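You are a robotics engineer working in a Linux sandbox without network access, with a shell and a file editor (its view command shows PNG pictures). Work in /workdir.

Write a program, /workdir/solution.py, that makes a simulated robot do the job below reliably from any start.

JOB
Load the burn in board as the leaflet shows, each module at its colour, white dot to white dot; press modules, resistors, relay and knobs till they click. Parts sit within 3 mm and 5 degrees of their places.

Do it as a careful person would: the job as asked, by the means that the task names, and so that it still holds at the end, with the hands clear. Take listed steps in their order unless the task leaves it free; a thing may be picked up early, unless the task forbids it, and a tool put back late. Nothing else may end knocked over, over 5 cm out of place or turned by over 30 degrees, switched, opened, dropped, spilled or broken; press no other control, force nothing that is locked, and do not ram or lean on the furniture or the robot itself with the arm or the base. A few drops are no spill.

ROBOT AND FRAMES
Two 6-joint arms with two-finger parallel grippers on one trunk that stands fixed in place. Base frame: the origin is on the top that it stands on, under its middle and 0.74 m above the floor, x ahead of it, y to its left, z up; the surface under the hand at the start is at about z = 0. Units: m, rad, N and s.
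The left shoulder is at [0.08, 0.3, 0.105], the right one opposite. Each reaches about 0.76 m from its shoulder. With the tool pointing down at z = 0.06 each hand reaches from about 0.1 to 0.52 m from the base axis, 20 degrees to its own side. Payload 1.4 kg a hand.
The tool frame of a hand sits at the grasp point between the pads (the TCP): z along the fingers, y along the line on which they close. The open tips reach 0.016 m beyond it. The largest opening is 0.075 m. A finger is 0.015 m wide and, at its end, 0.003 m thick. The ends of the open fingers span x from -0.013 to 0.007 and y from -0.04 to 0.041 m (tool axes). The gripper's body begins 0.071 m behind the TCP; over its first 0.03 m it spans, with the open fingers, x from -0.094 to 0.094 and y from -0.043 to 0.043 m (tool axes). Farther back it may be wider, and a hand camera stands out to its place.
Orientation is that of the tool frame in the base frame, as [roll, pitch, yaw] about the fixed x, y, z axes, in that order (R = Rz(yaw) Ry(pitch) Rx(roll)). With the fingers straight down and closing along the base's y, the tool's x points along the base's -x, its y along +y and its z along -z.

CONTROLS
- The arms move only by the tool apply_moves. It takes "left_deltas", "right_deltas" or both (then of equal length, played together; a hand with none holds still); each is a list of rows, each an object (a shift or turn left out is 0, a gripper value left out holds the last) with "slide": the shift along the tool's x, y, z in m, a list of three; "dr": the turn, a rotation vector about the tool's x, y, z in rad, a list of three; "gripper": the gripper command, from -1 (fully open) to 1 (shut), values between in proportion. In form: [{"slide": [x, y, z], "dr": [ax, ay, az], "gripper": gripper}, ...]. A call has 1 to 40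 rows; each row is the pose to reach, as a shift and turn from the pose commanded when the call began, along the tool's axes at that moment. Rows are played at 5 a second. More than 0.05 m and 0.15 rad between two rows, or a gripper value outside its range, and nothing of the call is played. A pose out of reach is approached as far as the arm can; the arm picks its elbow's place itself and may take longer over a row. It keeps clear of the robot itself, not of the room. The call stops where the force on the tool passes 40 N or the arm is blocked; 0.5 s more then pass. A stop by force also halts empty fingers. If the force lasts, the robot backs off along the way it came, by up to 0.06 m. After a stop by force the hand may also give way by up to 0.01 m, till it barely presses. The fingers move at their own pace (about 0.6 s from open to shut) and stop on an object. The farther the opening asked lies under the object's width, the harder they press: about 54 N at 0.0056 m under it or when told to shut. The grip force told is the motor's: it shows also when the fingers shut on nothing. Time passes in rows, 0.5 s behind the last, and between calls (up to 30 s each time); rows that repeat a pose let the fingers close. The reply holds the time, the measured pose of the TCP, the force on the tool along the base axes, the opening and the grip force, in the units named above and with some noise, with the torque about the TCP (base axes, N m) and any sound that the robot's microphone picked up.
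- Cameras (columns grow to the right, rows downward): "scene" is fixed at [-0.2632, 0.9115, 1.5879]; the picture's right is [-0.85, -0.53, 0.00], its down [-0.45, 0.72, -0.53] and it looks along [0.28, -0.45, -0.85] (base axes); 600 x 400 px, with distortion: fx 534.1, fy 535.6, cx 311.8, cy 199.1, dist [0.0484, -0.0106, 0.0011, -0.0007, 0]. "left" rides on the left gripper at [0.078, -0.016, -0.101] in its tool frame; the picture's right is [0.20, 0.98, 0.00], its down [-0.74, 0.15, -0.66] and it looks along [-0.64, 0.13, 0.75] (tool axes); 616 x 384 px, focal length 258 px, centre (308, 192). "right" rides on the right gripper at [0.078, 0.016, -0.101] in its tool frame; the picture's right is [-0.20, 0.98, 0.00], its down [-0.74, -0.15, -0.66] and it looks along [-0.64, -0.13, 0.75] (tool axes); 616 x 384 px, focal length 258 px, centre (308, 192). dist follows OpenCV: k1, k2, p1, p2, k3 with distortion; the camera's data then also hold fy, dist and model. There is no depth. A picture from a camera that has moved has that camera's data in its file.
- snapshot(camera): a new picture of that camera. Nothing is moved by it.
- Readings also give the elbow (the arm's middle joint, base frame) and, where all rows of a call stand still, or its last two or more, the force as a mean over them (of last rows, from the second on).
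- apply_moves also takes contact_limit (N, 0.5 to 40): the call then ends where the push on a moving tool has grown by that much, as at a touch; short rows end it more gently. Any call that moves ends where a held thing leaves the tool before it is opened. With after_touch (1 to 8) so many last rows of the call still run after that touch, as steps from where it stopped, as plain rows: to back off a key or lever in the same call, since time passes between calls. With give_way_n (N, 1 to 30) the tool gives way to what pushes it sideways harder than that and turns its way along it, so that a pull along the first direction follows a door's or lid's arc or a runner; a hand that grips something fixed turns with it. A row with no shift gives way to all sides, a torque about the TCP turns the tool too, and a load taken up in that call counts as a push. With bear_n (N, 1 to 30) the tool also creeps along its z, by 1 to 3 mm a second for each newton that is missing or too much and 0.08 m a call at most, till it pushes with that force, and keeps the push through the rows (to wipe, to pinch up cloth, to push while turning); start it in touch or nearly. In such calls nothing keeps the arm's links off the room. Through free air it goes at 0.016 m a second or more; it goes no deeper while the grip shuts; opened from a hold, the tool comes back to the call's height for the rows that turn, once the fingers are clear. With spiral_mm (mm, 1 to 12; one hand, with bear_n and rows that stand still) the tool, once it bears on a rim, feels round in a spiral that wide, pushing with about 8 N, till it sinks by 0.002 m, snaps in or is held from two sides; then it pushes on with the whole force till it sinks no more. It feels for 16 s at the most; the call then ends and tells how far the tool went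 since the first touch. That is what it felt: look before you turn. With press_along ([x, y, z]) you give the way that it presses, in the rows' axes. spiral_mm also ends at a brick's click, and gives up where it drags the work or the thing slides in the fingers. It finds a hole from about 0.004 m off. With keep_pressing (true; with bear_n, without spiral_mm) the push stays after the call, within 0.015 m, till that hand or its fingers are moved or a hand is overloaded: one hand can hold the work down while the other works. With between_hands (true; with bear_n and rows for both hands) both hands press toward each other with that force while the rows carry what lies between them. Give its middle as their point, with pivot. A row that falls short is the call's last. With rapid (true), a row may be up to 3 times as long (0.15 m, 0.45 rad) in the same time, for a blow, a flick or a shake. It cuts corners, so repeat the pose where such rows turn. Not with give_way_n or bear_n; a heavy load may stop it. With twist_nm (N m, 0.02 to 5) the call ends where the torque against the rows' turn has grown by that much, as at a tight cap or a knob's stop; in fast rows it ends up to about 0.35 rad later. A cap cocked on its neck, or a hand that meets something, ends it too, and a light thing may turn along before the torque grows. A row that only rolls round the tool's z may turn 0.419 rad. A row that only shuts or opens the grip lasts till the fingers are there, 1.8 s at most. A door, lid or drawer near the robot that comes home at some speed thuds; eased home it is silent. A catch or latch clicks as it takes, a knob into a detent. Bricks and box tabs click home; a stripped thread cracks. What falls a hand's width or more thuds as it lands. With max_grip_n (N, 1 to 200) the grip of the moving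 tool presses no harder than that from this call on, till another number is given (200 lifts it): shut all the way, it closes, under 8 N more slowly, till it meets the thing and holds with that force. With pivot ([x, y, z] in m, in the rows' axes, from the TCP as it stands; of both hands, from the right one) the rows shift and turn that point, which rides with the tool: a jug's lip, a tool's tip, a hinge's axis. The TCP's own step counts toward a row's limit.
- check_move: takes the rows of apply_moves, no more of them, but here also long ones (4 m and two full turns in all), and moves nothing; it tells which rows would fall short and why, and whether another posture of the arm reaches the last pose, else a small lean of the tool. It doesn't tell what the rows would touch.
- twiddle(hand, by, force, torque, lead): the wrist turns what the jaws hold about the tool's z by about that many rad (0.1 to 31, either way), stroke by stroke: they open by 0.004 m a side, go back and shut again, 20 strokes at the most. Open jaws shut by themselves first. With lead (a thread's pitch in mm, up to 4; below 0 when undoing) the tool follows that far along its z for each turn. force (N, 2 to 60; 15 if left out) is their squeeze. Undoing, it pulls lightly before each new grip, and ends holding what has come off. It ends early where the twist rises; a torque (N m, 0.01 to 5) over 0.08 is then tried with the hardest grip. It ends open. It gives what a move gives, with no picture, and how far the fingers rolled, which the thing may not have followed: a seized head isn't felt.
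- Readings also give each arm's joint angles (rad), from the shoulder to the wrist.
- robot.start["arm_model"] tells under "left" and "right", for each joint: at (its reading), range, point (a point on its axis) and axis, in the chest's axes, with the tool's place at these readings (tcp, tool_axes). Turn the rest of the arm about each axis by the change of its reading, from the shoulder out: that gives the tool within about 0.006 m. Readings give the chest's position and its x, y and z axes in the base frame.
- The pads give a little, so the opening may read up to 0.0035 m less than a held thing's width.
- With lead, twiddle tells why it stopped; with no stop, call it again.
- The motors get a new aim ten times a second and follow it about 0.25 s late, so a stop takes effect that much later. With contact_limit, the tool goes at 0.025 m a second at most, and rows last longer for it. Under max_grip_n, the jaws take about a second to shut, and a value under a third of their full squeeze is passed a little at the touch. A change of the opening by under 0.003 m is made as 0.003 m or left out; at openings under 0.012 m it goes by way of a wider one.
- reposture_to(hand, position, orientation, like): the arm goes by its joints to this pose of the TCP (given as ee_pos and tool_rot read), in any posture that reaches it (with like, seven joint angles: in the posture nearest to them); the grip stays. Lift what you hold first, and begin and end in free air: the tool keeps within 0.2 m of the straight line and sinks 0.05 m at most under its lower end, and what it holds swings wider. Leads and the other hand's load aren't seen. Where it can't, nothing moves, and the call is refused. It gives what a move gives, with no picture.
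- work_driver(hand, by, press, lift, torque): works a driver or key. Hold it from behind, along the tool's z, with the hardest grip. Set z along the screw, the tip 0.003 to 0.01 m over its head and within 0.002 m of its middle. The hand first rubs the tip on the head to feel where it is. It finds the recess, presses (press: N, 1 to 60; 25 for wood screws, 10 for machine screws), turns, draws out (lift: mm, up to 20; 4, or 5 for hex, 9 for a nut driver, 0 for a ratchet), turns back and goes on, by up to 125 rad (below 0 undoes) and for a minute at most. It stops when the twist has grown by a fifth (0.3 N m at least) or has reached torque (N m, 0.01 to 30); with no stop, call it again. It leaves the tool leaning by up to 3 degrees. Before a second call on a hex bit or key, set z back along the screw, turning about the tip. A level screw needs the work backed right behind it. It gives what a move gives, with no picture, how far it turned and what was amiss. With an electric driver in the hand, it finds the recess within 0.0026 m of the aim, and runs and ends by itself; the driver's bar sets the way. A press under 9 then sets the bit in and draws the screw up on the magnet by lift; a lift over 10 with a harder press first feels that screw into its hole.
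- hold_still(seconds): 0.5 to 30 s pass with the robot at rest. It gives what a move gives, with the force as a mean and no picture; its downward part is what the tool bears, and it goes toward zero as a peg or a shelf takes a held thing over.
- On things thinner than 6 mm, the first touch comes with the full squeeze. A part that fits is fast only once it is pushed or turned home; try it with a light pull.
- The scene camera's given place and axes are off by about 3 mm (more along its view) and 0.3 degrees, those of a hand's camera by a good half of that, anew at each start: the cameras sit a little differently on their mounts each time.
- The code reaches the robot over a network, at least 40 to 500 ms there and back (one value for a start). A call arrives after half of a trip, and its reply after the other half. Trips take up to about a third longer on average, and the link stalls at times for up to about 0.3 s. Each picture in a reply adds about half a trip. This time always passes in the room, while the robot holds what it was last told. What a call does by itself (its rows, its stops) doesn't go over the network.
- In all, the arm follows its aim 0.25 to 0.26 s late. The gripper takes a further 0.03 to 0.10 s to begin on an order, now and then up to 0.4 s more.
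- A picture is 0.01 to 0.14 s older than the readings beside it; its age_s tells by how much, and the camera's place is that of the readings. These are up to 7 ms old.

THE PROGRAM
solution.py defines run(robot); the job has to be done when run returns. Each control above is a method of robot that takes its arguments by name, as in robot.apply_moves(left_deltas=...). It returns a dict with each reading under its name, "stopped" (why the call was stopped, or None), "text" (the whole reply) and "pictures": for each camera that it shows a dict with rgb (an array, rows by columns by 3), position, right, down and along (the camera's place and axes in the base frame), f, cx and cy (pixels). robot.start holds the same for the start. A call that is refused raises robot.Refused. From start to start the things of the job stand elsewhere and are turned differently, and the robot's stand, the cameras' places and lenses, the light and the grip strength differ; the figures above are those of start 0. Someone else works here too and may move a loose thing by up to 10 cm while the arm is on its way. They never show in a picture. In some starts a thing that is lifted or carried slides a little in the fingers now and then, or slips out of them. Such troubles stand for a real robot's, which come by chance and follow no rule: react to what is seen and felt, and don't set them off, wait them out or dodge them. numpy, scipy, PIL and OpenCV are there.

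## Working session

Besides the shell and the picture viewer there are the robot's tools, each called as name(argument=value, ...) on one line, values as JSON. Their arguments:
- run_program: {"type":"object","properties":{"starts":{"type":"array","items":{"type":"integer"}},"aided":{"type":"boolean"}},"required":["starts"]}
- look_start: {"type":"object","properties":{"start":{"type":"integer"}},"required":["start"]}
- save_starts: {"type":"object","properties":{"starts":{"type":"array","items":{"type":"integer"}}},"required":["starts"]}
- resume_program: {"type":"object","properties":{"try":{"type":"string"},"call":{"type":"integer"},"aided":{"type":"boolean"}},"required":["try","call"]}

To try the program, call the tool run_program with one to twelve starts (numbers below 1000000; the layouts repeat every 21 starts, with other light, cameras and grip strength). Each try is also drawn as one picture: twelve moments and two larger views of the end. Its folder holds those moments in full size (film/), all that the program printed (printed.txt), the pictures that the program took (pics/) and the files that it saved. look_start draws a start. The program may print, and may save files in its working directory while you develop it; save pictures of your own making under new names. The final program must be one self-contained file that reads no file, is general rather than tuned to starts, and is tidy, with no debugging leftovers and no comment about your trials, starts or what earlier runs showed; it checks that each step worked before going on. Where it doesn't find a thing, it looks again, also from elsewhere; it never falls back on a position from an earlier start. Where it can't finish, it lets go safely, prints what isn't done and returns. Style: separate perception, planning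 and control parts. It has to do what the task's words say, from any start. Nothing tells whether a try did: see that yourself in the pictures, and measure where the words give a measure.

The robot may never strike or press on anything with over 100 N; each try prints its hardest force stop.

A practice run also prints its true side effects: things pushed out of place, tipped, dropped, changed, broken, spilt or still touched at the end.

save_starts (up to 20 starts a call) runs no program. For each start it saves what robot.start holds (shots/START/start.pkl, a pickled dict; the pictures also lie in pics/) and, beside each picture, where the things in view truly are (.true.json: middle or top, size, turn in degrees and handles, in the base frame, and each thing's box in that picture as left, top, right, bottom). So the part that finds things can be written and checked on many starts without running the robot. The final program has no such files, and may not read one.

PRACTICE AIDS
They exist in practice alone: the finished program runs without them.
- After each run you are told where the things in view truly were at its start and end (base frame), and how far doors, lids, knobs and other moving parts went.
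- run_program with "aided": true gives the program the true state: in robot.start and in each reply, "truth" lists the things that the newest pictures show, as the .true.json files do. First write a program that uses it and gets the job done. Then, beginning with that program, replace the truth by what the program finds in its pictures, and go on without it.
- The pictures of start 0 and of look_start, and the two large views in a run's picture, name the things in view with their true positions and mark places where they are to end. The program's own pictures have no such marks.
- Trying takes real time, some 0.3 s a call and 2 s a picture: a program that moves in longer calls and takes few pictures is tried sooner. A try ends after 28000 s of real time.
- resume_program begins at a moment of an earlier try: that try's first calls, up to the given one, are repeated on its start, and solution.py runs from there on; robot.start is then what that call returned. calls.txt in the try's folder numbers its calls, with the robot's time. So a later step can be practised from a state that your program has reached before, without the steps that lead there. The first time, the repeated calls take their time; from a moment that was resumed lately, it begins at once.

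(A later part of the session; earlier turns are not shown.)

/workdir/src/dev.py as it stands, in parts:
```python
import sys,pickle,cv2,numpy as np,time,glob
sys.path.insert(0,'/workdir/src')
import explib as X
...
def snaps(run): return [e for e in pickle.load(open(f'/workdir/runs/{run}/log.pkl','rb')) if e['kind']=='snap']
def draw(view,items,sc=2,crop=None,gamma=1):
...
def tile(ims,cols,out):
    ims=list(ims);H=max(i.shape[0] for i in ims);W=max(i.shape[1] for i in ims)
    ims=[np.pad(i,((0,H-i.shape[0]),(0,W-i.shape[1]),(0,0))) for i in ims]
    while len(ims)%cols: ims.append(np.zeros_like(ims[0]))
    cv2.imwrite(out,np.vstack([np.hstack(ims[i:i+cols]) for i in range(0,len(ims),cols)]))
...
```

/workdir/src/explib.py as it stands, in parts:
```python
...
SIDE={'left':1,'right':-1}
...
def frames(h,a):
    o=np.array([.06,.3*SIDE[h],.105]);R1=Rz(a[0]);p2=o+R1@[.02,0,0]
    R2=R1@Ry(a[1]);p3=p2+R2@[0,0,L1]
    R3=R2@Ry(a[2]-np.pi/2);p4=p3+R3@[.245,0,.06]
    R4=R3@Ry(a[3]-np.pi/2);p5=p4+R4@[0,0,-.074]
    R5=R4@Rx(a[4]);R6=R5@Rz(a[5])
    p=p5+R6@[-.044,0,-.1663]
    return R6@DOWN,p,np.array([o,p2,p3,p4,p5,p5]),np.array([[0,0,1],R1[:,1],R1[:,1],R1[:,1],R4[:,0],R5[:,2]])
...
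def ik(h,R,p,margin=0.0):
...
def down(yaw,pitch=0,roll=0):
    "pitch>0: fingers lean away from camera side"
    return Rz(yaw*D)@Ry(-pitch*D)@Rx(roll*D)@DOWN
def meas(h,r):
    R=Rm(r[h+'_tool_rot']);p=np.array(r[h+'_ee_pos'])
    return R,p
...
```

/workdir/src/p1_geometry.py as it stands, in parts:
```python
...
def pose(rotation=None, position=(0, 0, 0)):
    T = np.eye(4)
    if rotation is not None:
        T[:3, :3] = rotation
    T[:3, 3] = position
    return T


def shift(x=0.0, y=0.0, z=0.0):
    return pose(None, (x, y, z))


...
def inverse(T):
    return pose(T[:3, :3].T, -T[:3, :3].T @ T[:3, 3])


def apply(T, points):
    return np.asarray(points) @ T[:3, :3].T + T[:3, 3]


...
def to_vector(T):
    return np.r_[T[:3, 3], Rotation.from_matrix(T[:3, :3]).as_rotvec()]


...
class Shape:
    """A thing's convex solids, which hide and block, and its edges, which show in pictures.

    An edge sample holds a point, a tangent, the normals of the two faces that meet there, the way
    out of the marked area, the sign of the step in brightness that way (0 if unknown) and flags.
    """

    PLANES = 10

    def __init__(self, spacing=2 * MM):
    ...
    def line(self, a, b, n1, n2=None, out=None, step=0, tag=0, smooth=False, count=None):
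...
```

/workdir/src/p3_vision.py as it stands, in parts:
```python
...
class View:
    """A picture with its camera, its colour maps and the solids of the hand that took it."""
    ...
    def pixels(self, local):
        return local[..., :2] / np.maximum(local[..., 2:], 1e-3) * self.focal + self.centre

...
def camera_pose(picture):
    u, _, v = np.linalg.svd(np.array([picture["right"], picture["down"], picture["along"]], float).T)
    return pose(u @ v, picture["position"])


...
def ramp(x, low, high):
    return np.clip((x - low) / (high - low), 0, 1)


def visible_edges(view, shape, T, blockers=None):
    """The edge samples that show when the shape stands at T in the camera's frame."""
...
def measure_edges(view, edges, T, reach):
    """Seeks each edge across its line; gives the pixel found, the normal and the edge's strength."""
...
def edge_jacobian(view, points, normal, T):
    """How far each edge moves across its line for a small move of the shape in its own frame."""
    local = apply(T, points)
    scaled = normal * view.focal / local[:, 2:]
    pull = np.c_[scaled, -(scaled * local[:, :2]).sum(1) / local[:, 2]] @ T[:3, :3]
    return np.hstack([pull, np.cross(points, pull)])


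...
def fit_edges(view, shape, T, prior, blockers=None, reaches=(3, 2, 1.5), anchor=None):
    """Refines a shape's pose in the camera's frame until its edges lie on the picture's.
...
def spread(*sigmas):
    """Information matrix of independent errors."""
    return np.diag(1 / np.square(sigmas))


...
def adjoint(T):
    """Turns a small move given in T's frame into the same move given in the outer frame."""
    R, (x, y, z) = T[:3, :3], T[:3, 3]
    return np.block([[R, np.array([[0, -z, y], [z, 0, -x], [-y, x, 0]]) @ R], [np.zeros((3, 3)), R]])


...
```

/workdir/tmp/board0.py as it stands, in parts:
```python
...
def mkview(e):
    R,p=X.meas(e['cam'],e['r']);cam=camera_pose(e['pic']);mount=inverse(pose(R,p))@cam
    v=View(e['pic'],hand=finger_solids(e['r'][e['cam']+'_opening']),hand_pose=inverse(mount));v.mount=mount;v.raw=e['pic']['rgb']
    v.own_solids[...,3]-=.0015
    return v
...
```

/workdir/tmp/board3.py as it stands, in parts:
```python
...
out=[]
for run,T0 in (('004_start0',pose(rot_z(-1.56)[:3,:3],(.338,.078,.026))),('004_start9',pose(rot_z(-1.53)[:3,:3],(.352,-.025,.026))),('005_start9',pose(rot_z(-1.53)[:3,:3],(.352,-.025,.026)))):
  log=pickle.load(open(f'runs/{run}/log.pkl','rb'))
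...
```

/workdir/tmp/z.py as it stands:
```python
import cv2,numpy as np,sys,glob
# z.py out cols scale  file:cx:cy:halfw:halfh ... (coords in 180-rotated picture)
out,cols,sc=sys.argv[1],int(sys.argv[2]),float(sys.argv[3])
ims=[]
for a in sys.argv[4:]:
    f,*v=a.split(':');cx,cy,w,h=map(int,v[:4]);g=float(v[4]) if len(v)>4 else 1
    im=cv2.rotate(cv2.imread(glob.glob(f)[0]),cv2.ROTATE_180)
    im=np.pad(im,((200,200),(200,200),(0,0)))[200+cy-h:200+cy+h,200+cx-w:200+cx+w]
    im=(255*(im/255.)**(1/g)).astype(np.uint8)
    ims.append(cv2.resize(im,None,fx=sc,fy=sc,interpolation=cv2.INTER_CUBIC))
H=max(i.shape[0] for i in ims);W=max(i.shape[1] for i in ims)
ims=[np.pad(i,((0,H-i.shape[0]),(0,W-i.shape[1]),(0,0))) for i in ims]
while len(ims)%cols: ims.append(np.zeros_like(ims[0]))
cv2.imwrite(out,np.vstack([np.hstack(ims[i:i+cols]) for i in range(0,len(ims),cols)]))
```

View /workdir/tmp/a.png

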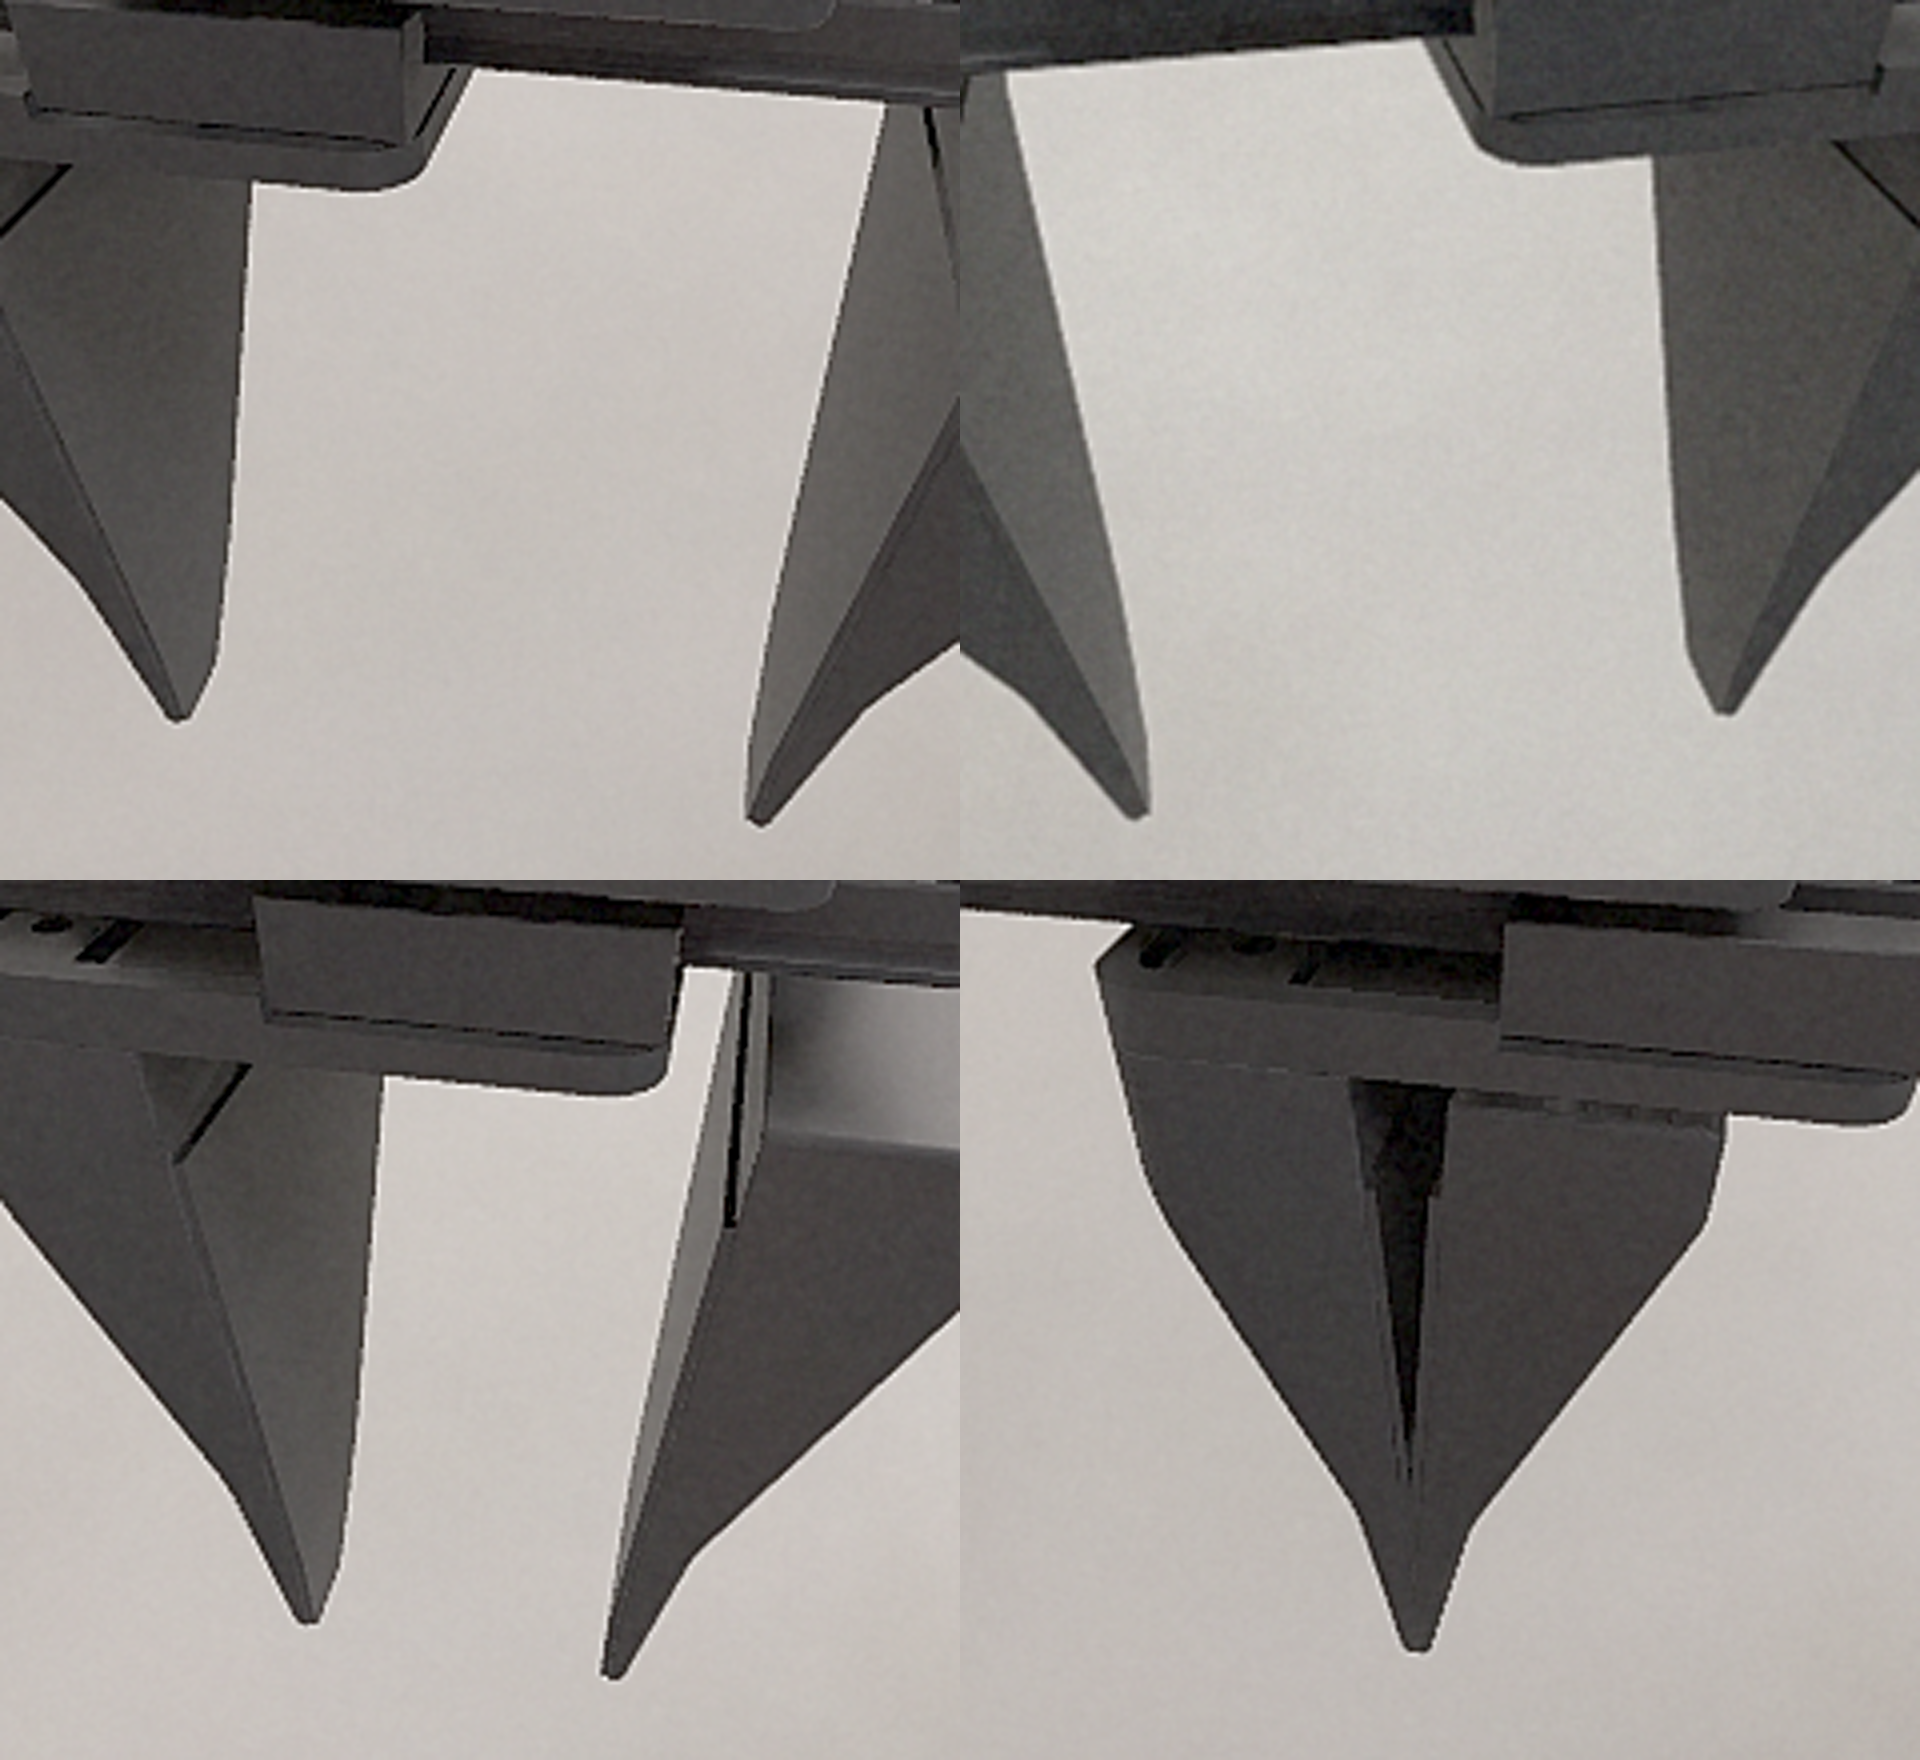

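```bash
cd /workdir; cat >> src/dev.py <<'E'
def tune(build,P,obs,names=None,reaches=(3,3,2,2,1.5,1.5,1.5),damp=.05,verbose=True):
    """obs: list of dict(v=view,T=pose,prior=info,anchor=pose or None,arg=extra for build,blockers)"""
    P=dict(P);names=names or list(P)
    for reach in reaches:
        H=np.eye(len(names))*damp;g=np.zeros(len(names));res={};qs=[];cache={}
        for o in obs:
            arg=o.get('arg',())
            if arg not in cache:
                B=build(P,*arg);base=B.edges[:,:3].copy()
                dP=np.stack([(build({**P,n:P[n]+.01},*arg).edges[:,:3]-base)/.01 for n in names],-1)
                B.edges[:,16]=B.edges[:,16]+np.arange(len(base))*100;cache[arg]=B,dP
            B,dP=cache[arg];v=o['v'];anchor=o.setdefault('anchor',o['T'])
            f=fit_edges(v,B,o['T'],o['prior'],o.get('blockers'),reaches=(reach,reach),anchor=anchor);o['T']=T=f.pose;qs.append(f.quality);o['q']=f.quality
            e=visible_edges(v,B,T,o.get('blockers'));idx=(e[:,16]//100).astype(int);tag=(e[:,16]%100).astype(int)
            if len(e)<12: continue
            found,n,st=measure_edges(v,e,T,reach)
            miss=((found-v.pixels(apply(T,e[:,:3])))*n).sum(1)
            w=ramp(st,3,14)/(1+(miss/(.35*reach))**2)**2/(.8*reach)**2
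            J=edge_jacobian(v,e[:,:3],n,T);Jp=np.einsum('ni,nik->nk',J[:,:3],dP[idx])
            A=np.linalg.inv(J.T@(J*w[:,None])+o['prior']);C=Jp.T@(J*w[:,None])
            H+=Jp.T@(Jp*w[:,None])-C@A@C.T;g+=Jp.T@(w*miss)-C@A@(J.T@(w*miss)-o['prior']@to_vector(inverse(anchor)@T))
            for t in set(tag): res.setdefault(t,[]).append(np.c_[miss,st][tag==t])
        for n,x in zip(names,np.linalg.solve(H,g)): P[n]+=x*1.2
    if verbose:
        print('quality',np.round(qs,2));print({n:round(float(x),2) for n,x in P.items()})
        for t,r in sorted(res.items()):
            r=np.vstack(r);print(t,len(r),'med %.2f medabs %.2f strength %.0f'%(np.median(r[:,0]),np.median(abs(r[:,0])),np.median(r[:,1])),end='; ')
        print()
    return P
E
cat > tmp/fing.py <<'E'
import sys; sys.path.insert(0,'/workdir/src')
from dev import *
P=dict(fx=8,t0=2,z0=14,t1=6.5,z1=-13.5,t2=23.5,bx=-5,bz=15.5,cx=-42,ct=1,kx=6)
def build(p,opening):
    s=Shape();g=type('P',(),p)
    for sg in (-1,1):
        pt=lambda x,t,z:np.array([x*MM,sg*(opening/2+t*MM),z*MM])
        n=(1,0,0)
        s.line(pt(g.fx,g.t0,g.z0),pt(g.fx,g.t1,g.z1),n,out=(0,sg,0),step=1,tag=1,count=12)
        s.line(pt(g.fx,g.t1,g.z1),pt(g.fx,g.t2,-52),n,out=(0,sg,0),step=1,tag=2,count=16)
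        s.line(pt(g.bx,0,g.bz),pt(g.cx,g.ct,-30),n,out=(0,-sg,0),step=1,tag=3,count=16)
        s.line(pt(g.kx,0,g.bz),pt(g.bx,0,g.bz),n,out=(0,-sg,0),step=1,tag=4,count=5)
        s.line(pt(g.fx,.4,g.z0),pt(g.fx,g.t0-.4,g.z0),n,out=(0,0,1),step=1,tag=5,count=3)
    return s
def ob(pic,r,h):
    R,p=X.meas(h,r);T=inverse(camera_pose(pic))@pose(R,p);v=View(pic);v.raw=pic['rgb']
    return dict(v=v,T=T,prior=adjoint(T).T@spread(.002,.002,.002,.003,.003,.003)@adjoint(T),arg=(round(r[h+'_opening'],4),),h=h,T0=T)
obs=[]
for i in range(20):
    s=pickle.load(open(f'shots/{i}/start.pkl','rb'))
    for h in HANDS: obs.append(ob(s['pictures'][h],s,h))
S=snaps('005_start9')
for i in (0,1,2,5,6,7): obs.append(ob(S[i]['pic'],S[i]['r'],S[i]['cam']))
for h in HANDS: print(h,np.mean([inverse(o['T0']) for o in obs if o['h']==h],0).round(5),np.std([to_vector(obs[HANDS.index(h)]['T0']@inverse(o['T0'])) for o in obs if o['h']==h],0)*1e3)
B=build(P,.075)
for o in obs:
    o['anchor']=o['T0'];o['T']=fit_edges(o['v'],build(P,*o['arg']),o['T'],o['prior'],reaches=(9,6,4,3)).pose
P=tune(build,P,obs,reaches=(3,3,2,2,2,1.5,1.5,1.5,1.5))
D=np.array([to_vector(inverse(o['T0'])@o['T']) for o in obs])*1e3
print(D[:40].mean(0),D[:40].std(0));print(D[40:].round(2));print(D[18:20].round(2))
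tile([draw(o['v'],[(build(P,*o['arg']),o['T'])],3,(308,240,130,80),1.6) for o in obs[0:4]+obs[40:42]],2,'tmp/a.png')
E
python tmp/fing.py
```

```text
left [[ 0.2032 -0.7384 -0.6431  0.0777]
 [ 0.9791  0.1532  0.1335 -0.0162]
 [-0.0001 -0.6568  0.7541 -0.1012]
 [ 0.      0.      0.      1.    ]] [0.3791 0.2364 0.2562 0.979  1.2258 1.4491]
right [[-0.2026 -0.7386 -0.6429  0.0776]
 [ 0.9792 -0.1529 -0.133   0.0161]
 [-0.     -0.6565  0.7543 -0.1018]
 [ 0.      0.      0.      1.    ]] [0.2302 0.2218 0.3066 1.0091 1.2959 1.4961]
quality [0.83 0.86 0.39 0.92 0.91 0.92 0.9  0.9  0.89 0.8  0.91 0.94 0.92 0.87 0.91 0.83 0.91 0.86 0.9  0.83 0.93 0.92 0.92 0.91 0.9  0.74 0.56 0.9  0.93 0.79 0.91 0.86 0.93 0.89 0.9  0.87 0.92 0.89 0.85
 0.92 0.93 0.92 0.92 0.94 0.93 0.92]
{'fx': 6.13, 't0': 2.7, 'z0': 14.22, 't1': 7.52, 'z1': -12.51, 't2': 24.01, 'bx': -7.27, 'bz': 14.42, 'cx': -44.91, 'ct': 1.72, 'kx': 6.0}
1 1104 med -0.00 medabs 0.07 strength 38; 2 1472 med 0.00 medabs 0.08 strength 36; 3 1472 med -0.01 medabs 0.22 strength 41; 4 460 med -0.06 medabs 0.19 strength 35; 5 276 med 0.00 medabs 0.21 strength 36; 
[-0.027  -0.1985  0.0381 -0.1303 -0.0481  0.1426] [1.4612 1.1225 1.2708 0.8879 0.4506 0.6808]
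[[ 0.29  0.63  1.35  1.5   0.15 -1.05]
 [ 0.4   0.62  0.61  1.65  0.01 -1.09]
 [ 0.5   0.62  0.52  1.46  0.1  -0.87]
 [ 0.13 -0.19 -1.31  0.7  -0.23 -0.39]
 [-0.16 -0.35 -1.39 -1.12 -0.02  0.46]
 [-0.21 -0.4  -1.22 -1.26 -0.1   0.46]]
[[ 0.43  0.2   1.27  1.83  0.5  -1.06]
 [ 0.81 -0.66 -1.83 -0.11 -0.1   0.3 ]]
```

View /workdir/tmp/a.png

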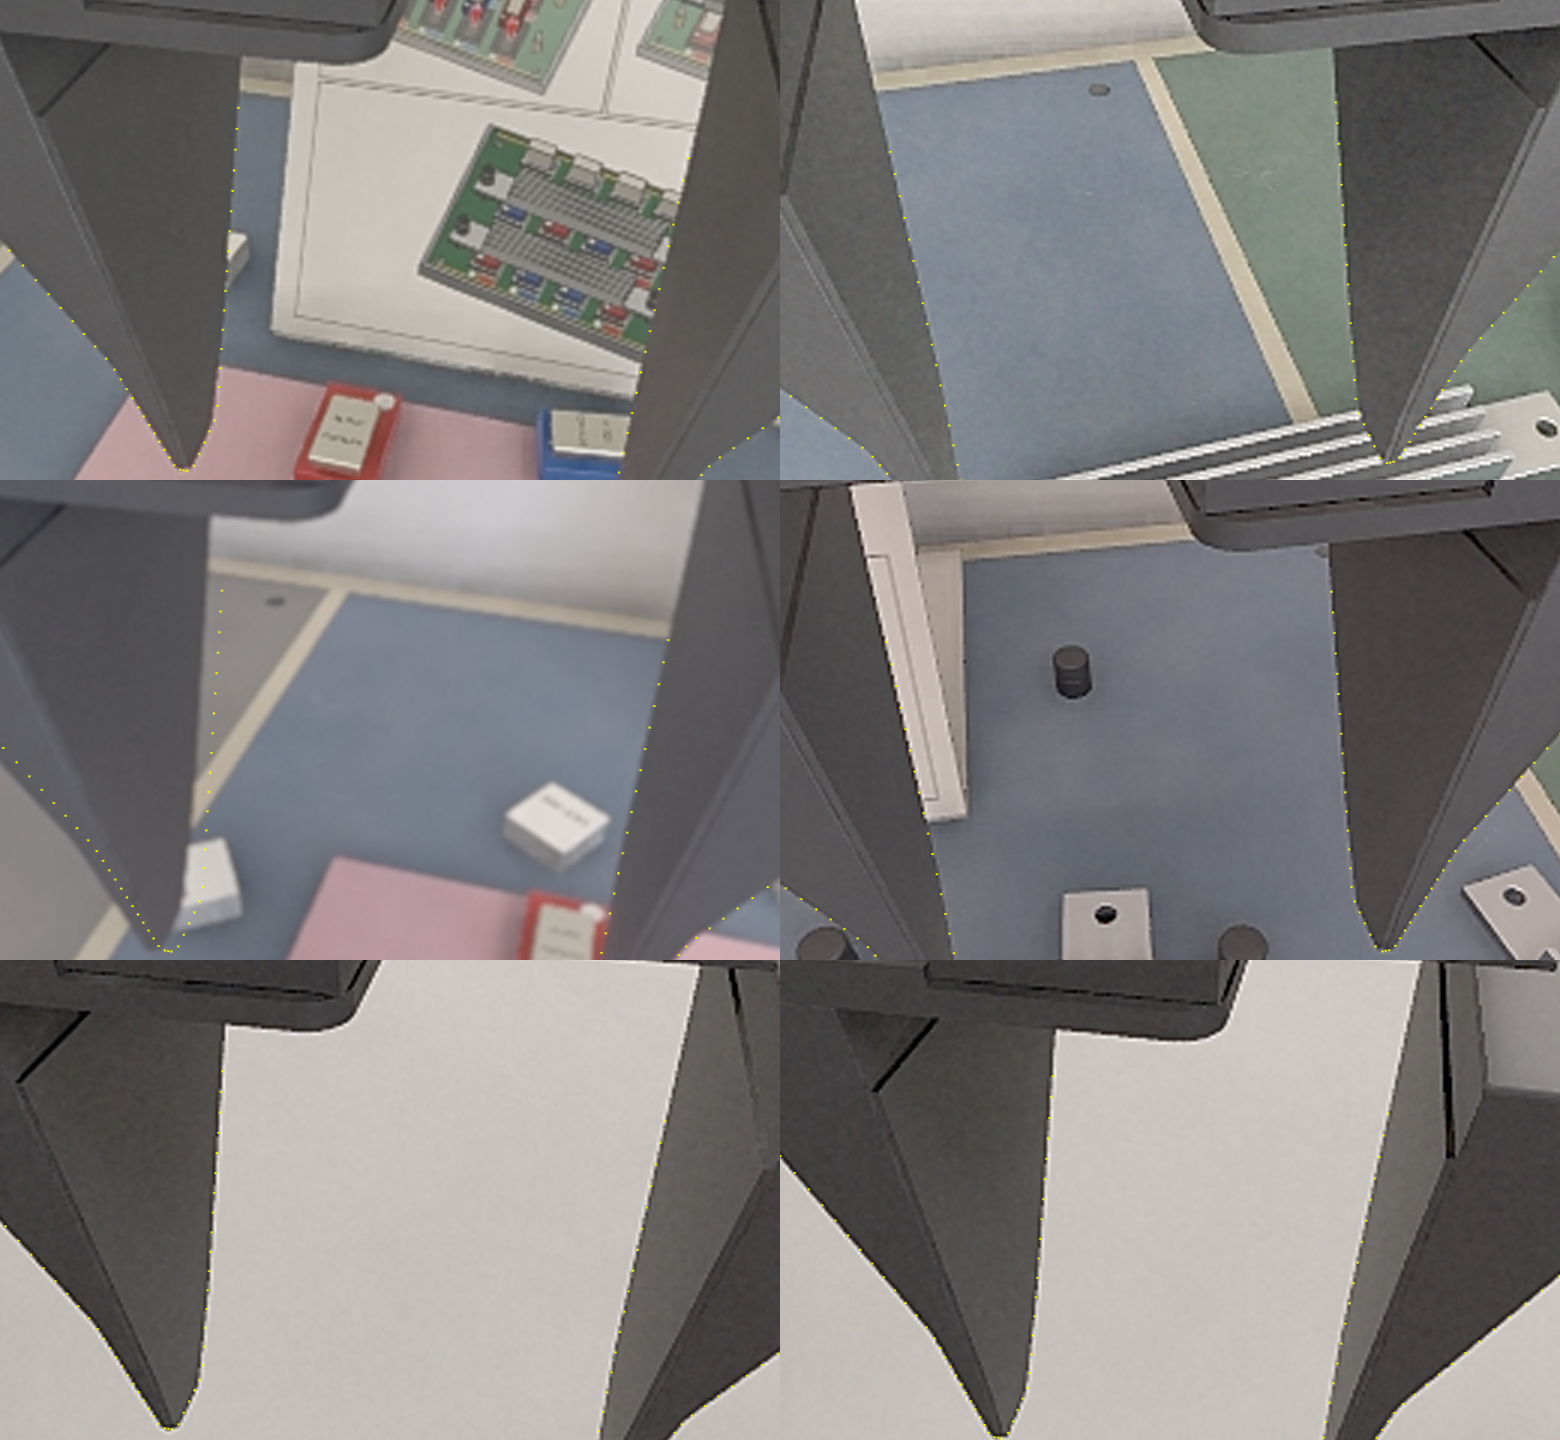

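```bash
cd /workdir; python - <<'E'
import re
s=open('tmp/fing.py').read()
s=s.replace("kx=6)","mx=-20,mt=.5)").replace("s.line(pt(g.bx,0,g.bz),pt(g.cx,g.ct,-30),n,out=(0,-sg,0),step=1,tag=3,count=16)","s.line(pt(g.bx,0,g.bz),pt(g.mx,g.mt,-3),n,out=(0,-sg,0),step=1,tag=3,count=8);s.line(pt(g.mx,g.mt,-3),pt(g.cx,g.ct,-30),n,out=(0,-sg,0),step=1,tag=6,count=10)").replace("pt(g.kx,0,g.bz),pt(g.bx,0,g.bz)","pt(g.fx-2,0,g.bz),pt(g.bx+2,0,g.bz)")
s=s.replace("o['T']=fit_edges(o['v'],build(P,*o['arg']),o['T'],o['prior'],reaches=(9,6,4,3)).pose","o['T']=max((fit_edges(o['v'],build(P,*o['arg']),o['T']@shift(0,d,0),o['prior'],reaches=(9,6,4,3,2),anchor=o['T']) for d in (0,-.002,.002)),key=lambda f:f.quality).pose")
s=s.replace("P=dict(fx=8,t0=2,z0=14,t1=6.5,z1=-13.5,t2=23.5,bx=-5,bz=15.5,cx=-42,ct=1,","P=dict(fx=6.5,t0=2.6,z0=14.2,t1=7.5,z1=-12.5,t2=24,bx=-7,bz=14.5,cx=-45,ct=1.7,")
open('tmp/fing.py','w').write(s)
E
python tmp/fing.py | tail -14
python tmp/z.py tmp/a.png 4 5 'runs/005_start9/x/035*':310:280:48:48:1.5 'runs/005_start9/x/035*':500:285:48:48:1.5 'runs/005_start9/x/032*':395:330:48:48:1.5 'runs/005_start9/x/032*':515:235:48:48:1.5 'runs/005_start9/x/023*':120:290:48:48:1.2 'runs/005_start9/x/022*':340:272:48:48:1.2 'runs/005_start9/x/026*':325:280:48:48:1.2 'runs/005_start9/x/024*':100:283:48:48:2 'runs/005_start9/x/027*':290:275:48:48:1.2 'runs/005_start9/x/028*':328:285:48:48:1.2 'runs/005_start9/x/029*':345:250:48:48:1.2 'runs/005_start9/x/031*':318:257:48:48:2
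```

```text
 [ 0.      0.      0.      1.    ]] [0.2302 0.2218 0.3066 1.0091 1.2959 1.4961]
quality [0.86 0.89 0.91 0.94 0.93 0.95 0.94 0.95 0.94 0.88 0.94 0.97 0.95 0.9  0.95 0.87 0.93 0.89 0.95 0.86 0.96 0.95 0.94 0.95 0.93 0.77 0.57 0.93 0.96 0.82 0.94 0.91 0.96 0.91 0.94 0.91 0.96 0.93 0.87
 0.95 0.96 0.96 0.96 0.97 0.96 0.96]
{'fx': 6.43, 't0': 2.57, 'z0': 13.66, 't1': 7.37, 'z1': -12.99, 't2': 23.66, 'bx': -5.17, 'bz': 14.31, 'cx': -44.87, 'ct': 1.9, 'mx': -20.23, 'mt': 0.11}
1 1104 med -0.00 medabs 0.06 strength 37; 2 1472 med 0.00 medabs 0.08 strength 36; 3 736 med 0.03 medabs 0.11 strength 36; 4 460 med -0.01 medabs 0.10 strength 35; 5 276 med 0.01 medabs 0.21 strength 36; 6 920 med -0.03 medabs 0.11 strength 46; 
[-0.027  -0.1718  0.1361 -0.1555 -0.0187  0.1393] [1.571  1.1465 1.4321 1.0186 0.4391 0.7771]
[[ 0.17  0.56  1.69  1.84  0.11 -1.26]
 [ 0.38  0.55  0.76  1.79  0.01 -1.14]
 [ 0.54  0.55  0.61  1.42  0.02 -0.99]
 [ 0.09 -0.15 -1.2   0.8  -0.15 -0.59]
 [-0.09 -0.26 -1.49 -1.15  0.02  0.23]
 [ 0.07 -0.25 -1.62 -1.53 -0.09  0.19]]
[[ 0.33  0.12  1.59  2.38  0.54 -1.35]
 [ 0.77 -0.61 -1.7   0.02 -0.07  0.12]]
```

View /workdir/tmp/a.png

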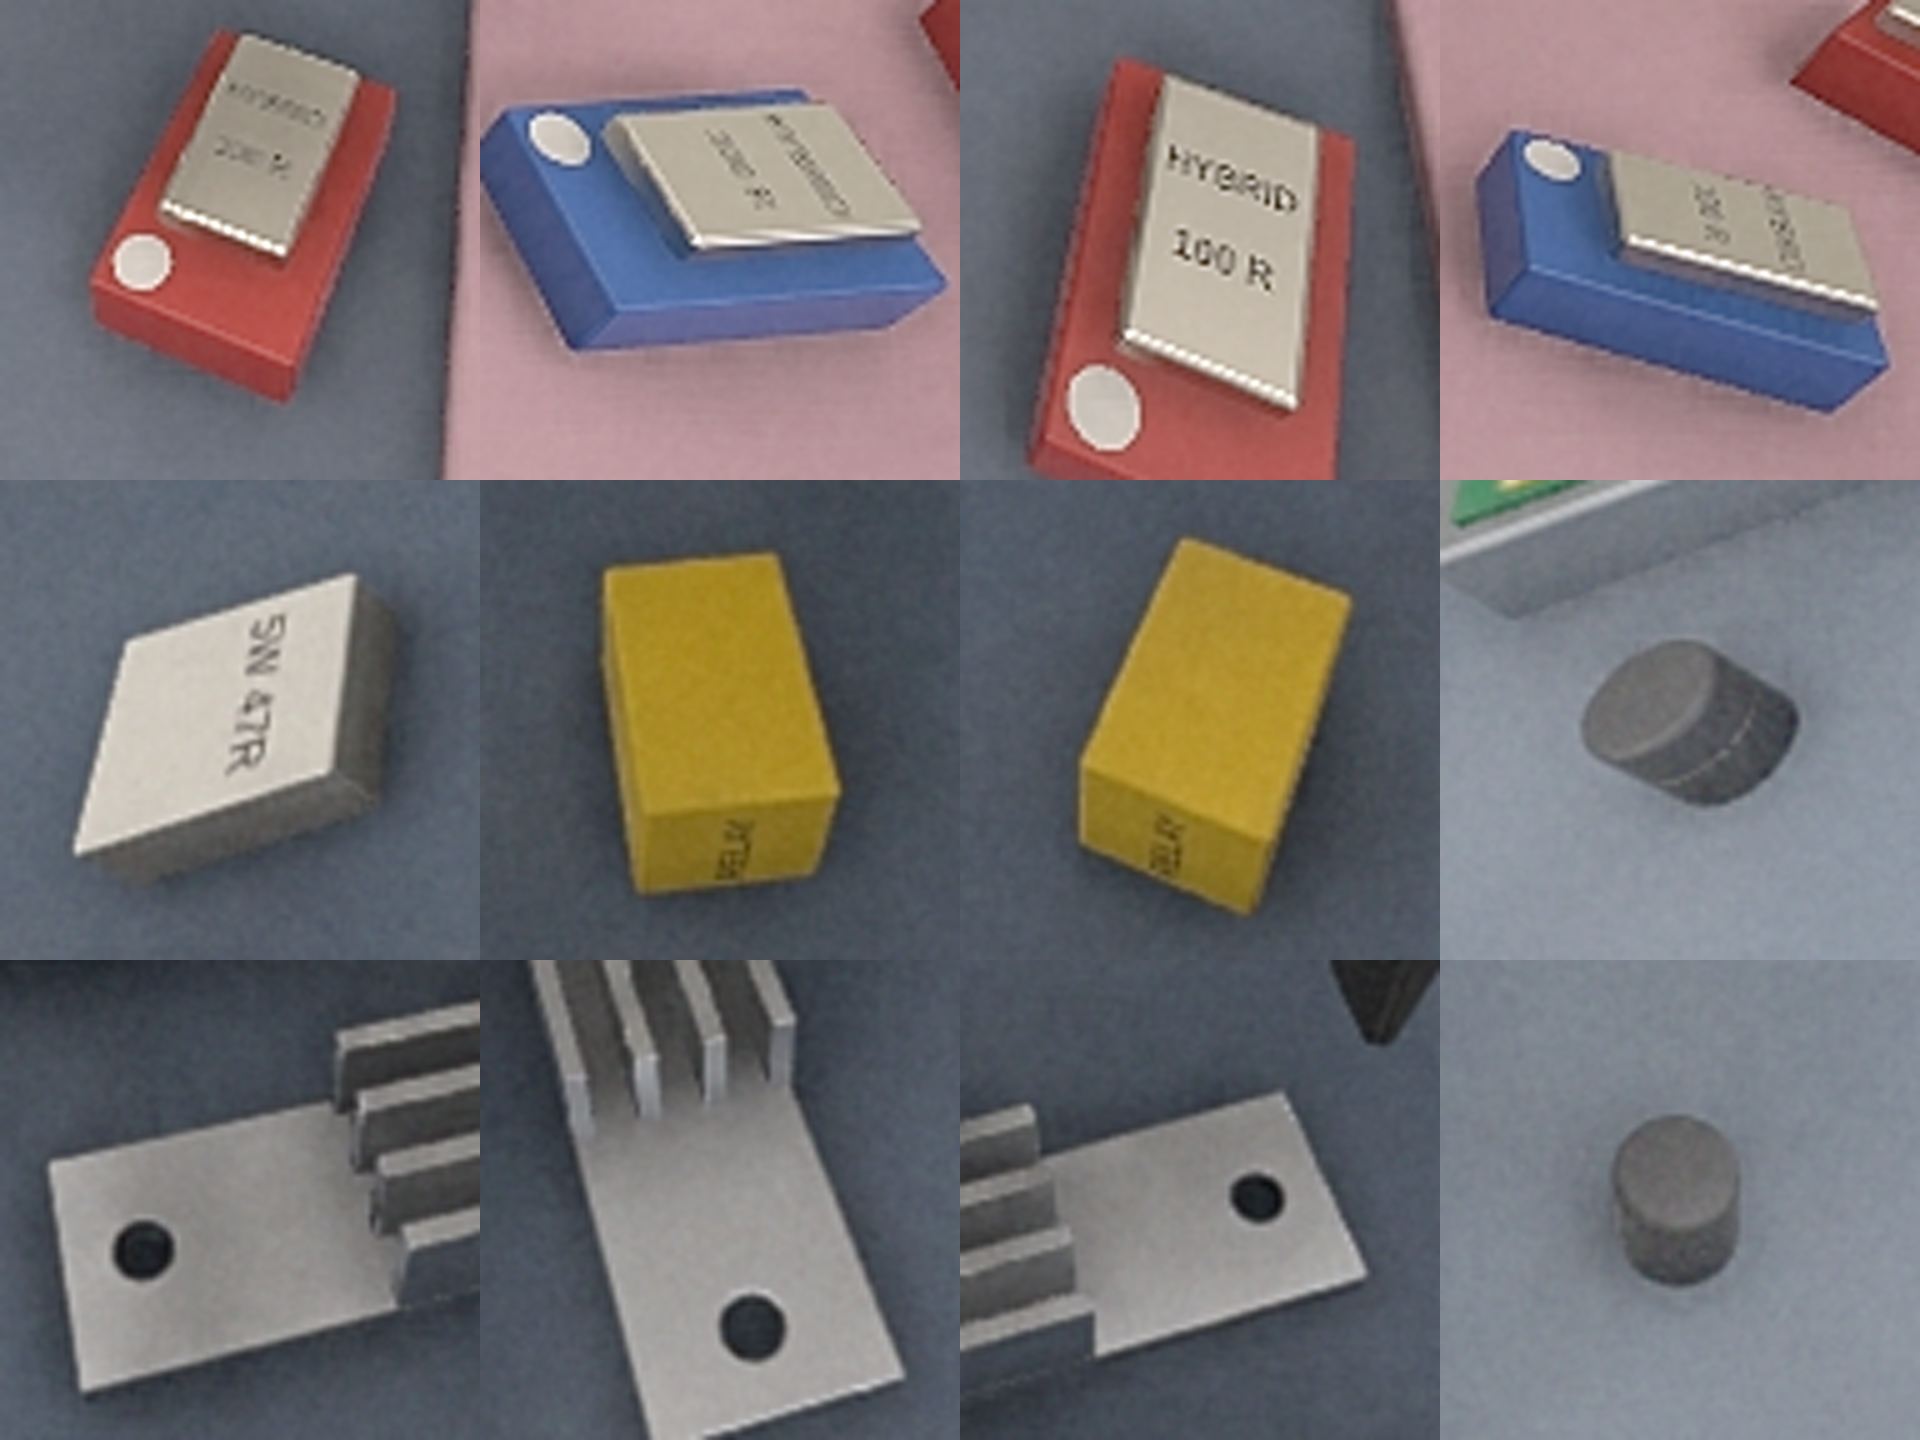

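```bash
cd /workdir; df -h . | tail -1; du -sh runs/*; ls runs/005_start9/pics | head -5; head -20 runs/005_start9/calls.txt; cat > tmp/mt.py <<'E'
import sys; sys.path.insert(0,'/workdir/src')
from dev import *
for run in ('004_start0','004_start9','005_start9'):
  for h in HANDS:
    M=np.array([inverse(pose(*X.meas(h,e['r'])))@camera_pose(e['pic']) for e in snaps(run) if e['cam']==h and e['h']==h])
    V=np.array([to_vector(m) for m in M]);print(run,h,len(V),(V.mean(0)*1e3).round(2),(V.std(0)*1e3).round(2))
# friction
rows=[]
sys.path.insert(0,'tmp')
def grav(h,a):
    R,p,P,A=X.frames(h,a)
    ms=[(1.2,(P[1]+P[2])/2,1),(1.0,(P[2]+P[3])/2,2),(.45,(P[3]+P[4])/2+0,3),(.4,P[4],4),(.7,p+R@[-.04,0,-.09],5)]
    t=np.zeros(6)
    for m,c,last in ms:
        for j in range(last+1): t[j]+=A[j]@np.cross(c-P[j],[0,0,-9.81*m])
    return t
for run in ('004_start0','004_start9','005_start9'):
  log=[e for e in pickle.load(open(f'runs/{run}/log.pkl','rb')) if e['kind']!='snap']
  for h in HANDS:
    L=[e for e in log if e['h']==h];A=np.array([X.ik(h,*X.meas(h,e['r']),-.1) for e in L]);C=np.array([e['cmd'] for e in L]);G=np.array([grav(h,a) for a in A])[1:]
    d=np.diff(C,axis=0);err=(C-A)[1:];out=[]
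    for j in range(6):
        m=abs(d[:,j])>.07;s=np.sign(d[m,j]);M=np.c_[s,s*(abs(G[m,j])-abs(G[m,j]).mean()),np.ones(m.sum())][:,[0,1,2] if j in(1,2,3) else [0,2]]
        x=np.linalg.lstsq(M,err[m,j],rcond=None)[0];out.append(f'{(x*1e3).round(1)} g{abs(G[m,j]).mean():.1f} s{(err[m,j]-M@x).std()*1e3:.1f}')
    print(run,h,' | '.join(out))
E
python tmp/mt.py
```

```text
/dev/vda        252G  1.7G   80G   3% /
976K	runs/002_start1
17M	runs/003_start0
60M	runs/004_start0
62M	runs/004_start9
58M	runs/005_start9
7.5M	runs/006_start0
000_left.json
000_left.png
000_right.json
000_right.png
000_scene.json
1 0.8 s reposture_to
2 1.6 s reposture_to
3 4.5 s apply_moves
4 6.3 s apply_moves
5 6.3 s snapshot
6 8.3 s apply_moves
7 8.4 s snapshot
8 10.4 s apply_moves
9 10.5 s snapshot
10 12.5 s apply_moves
11 12.5 s snapshot
12 14.5 s apply_moves
13 14.6 s snapshot
14 16.4 s apply_moves
15 19.4 s apply_moves
16 22.3 s apply_moves
17 24.1 s apply_moves
18 24.1 s snapshot
19 26.1 s apply_moves
20 26.2 s snapshot
004_start0 left 23 [  77.97  -16.27 -101.39 -599.46 -488.08 1306.15] [0.35 0.3  0.29 1.09 1.07 0.93]
004_start0 right 16 [  77.8    16.06 -102.01 -515.08 -633.12 1691.73] [0.22 0.2  0.18 0.92 0.93 0.88]
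004_start9 left 23 [  77.54  -16.42 -101.23 -598.28 -488.94 1301.66] [0.43 0.27 0.17 2.27 1.39 1.43]
004_start9 right 16 [  77.76   15.97 -102.   -514.1  -632.49 1688.37] [0.32 0.23 0.17 1.39 2.64 0.65]
005_start9 left 17 [  77.63  -16.4  -101.24 -599.36 -488.11 1301.41] [0.4  0.22 0.22 2.45 1.99 0.96]
005_start9 right 21 [  77.17   15.81 -102.   -515.23 -632.52 1686.12] [0.64 0.2  0.43 1.75 2.   2.82]
004_start0 left [5.8 0.5] g0.0 s1.8 | [20.4  3.  -3.2] g8.4 s3.4 | [15.3 -4.5 -1.2] g5.2 s6.2 | [15.  -0.6 -0.1] g0.3 s8.2 | [14.8 -1. ] g0.1 s3.2 | [11.3 -0.9] g0.0 s2.6
004_start0 right [7.2 0.2] g0.0 s2.5 | [22.6  1.9 -3.7] g8.5 s3.3 | [18.8 -7.8 -0. ] g5.2 s5.3 | [12.4 13.  -0.1] g0.1 s4.6 | [13.2 -0.8] g0.1 s3.7 | [10.1  2.3] g0.0 s5.4
004_start9 left [5.9 0.6] g0.0 s2.1 | [17.4  0.8 -4.9] g8.4 s7.3 | [9.1 9.1 1.1] g5.2 s16.9 | [10.8 -0.4 -0.2] g0.3 s7.3 | [14.  -0.6] g0.1 s2.5 | [ 9.7 -0.2] g0.0 s2.2
004_start9 right [4.9 0.2] g0.0 s1.8 | [20.1  2.5 -3.3] g8.5 s2.1 | [15.5 -7.  -0.5] g5.2 s3.0 | [11.1  3.6 -1.2] g0.2 s3.2 | [10.8 -0.5] g0.1 s3.2 | [10.5  1.2] g0.0 s5.4
005_start9 left [7.8 0.1] g0.0 s1.7 | [17.7 -0.1 -0.8] g6.5 s3.3 | [16.9 -7.6 -3.4] g5.0 s3.7 | [19.8  9.3  9.3] g0.1 s7.8 | [14.8 -3.5] g0.0 s0.0 | [19.9 -2.6] g0.0 s13.7
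005_start9 right [ 6.  -0.9] g0.0 s0.8 | [17.7  1.8 -2.8] g6.5 s2.9 | [ 15.2 -24.4  -4.1] g5.0 s4.7 | [23.7  8.4 13.8] g0.1 s9.4 | [9.7 3.1] g0.1 s1.1 | [23.5 -4.5] g0.0 s13.4
```

```bash
cd /workdir; cat > src/exp4.py <<'E'
def run(robot):
    out=[]
    for k in range(3):
        for h in SIDE:
            robot.reposture_to(hand=h,position=[.3+.03*k,(.25+.03*k)*SIDE[h],.12],orientation=list(Ro.from_matrix(down(20*k,5*k)).as_euler('xyz')))
        if k==1: robot.apply_moves(left_deltas=[{'gripper':0}]*5,right_deltas=[{'gripper':0}]*5)
        if k==2: robot.apply_moves(left_deltas=[{'gripper':1}]*5,right_deltas=[{'gripper':1}]*5)
        robot.hold_still(seconds=3)
        rs=[robot.hold_still(seconds=.5) for i in range(3)]
        ps={h:robot.snapshot(camera=h)['pictures'][h] for h in SIDE}
        rs+=[robot.hold_still(seconds=.5) for i in range(3)]
        for h in SIDE:
            p=ps[h];C=Ro.from_matrix(np.array([p['right'],p['down'],p['along']]).T).as_matrix();V=[]
            for r in rs:
                R,t=meas(h,r);V.append(np.r_[R.T@(p['position']-t),Ro.from_matrix(R.T@C).as_rotvec()])
            print(h,(np.mean(V,0)*1e3).round(2),(np.std(V,0)*1e3).round(2),rs[0][h+'_opening'])
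E
cat src/explib.py src/exp4.py > solution.py
```

```text
(no output)
```

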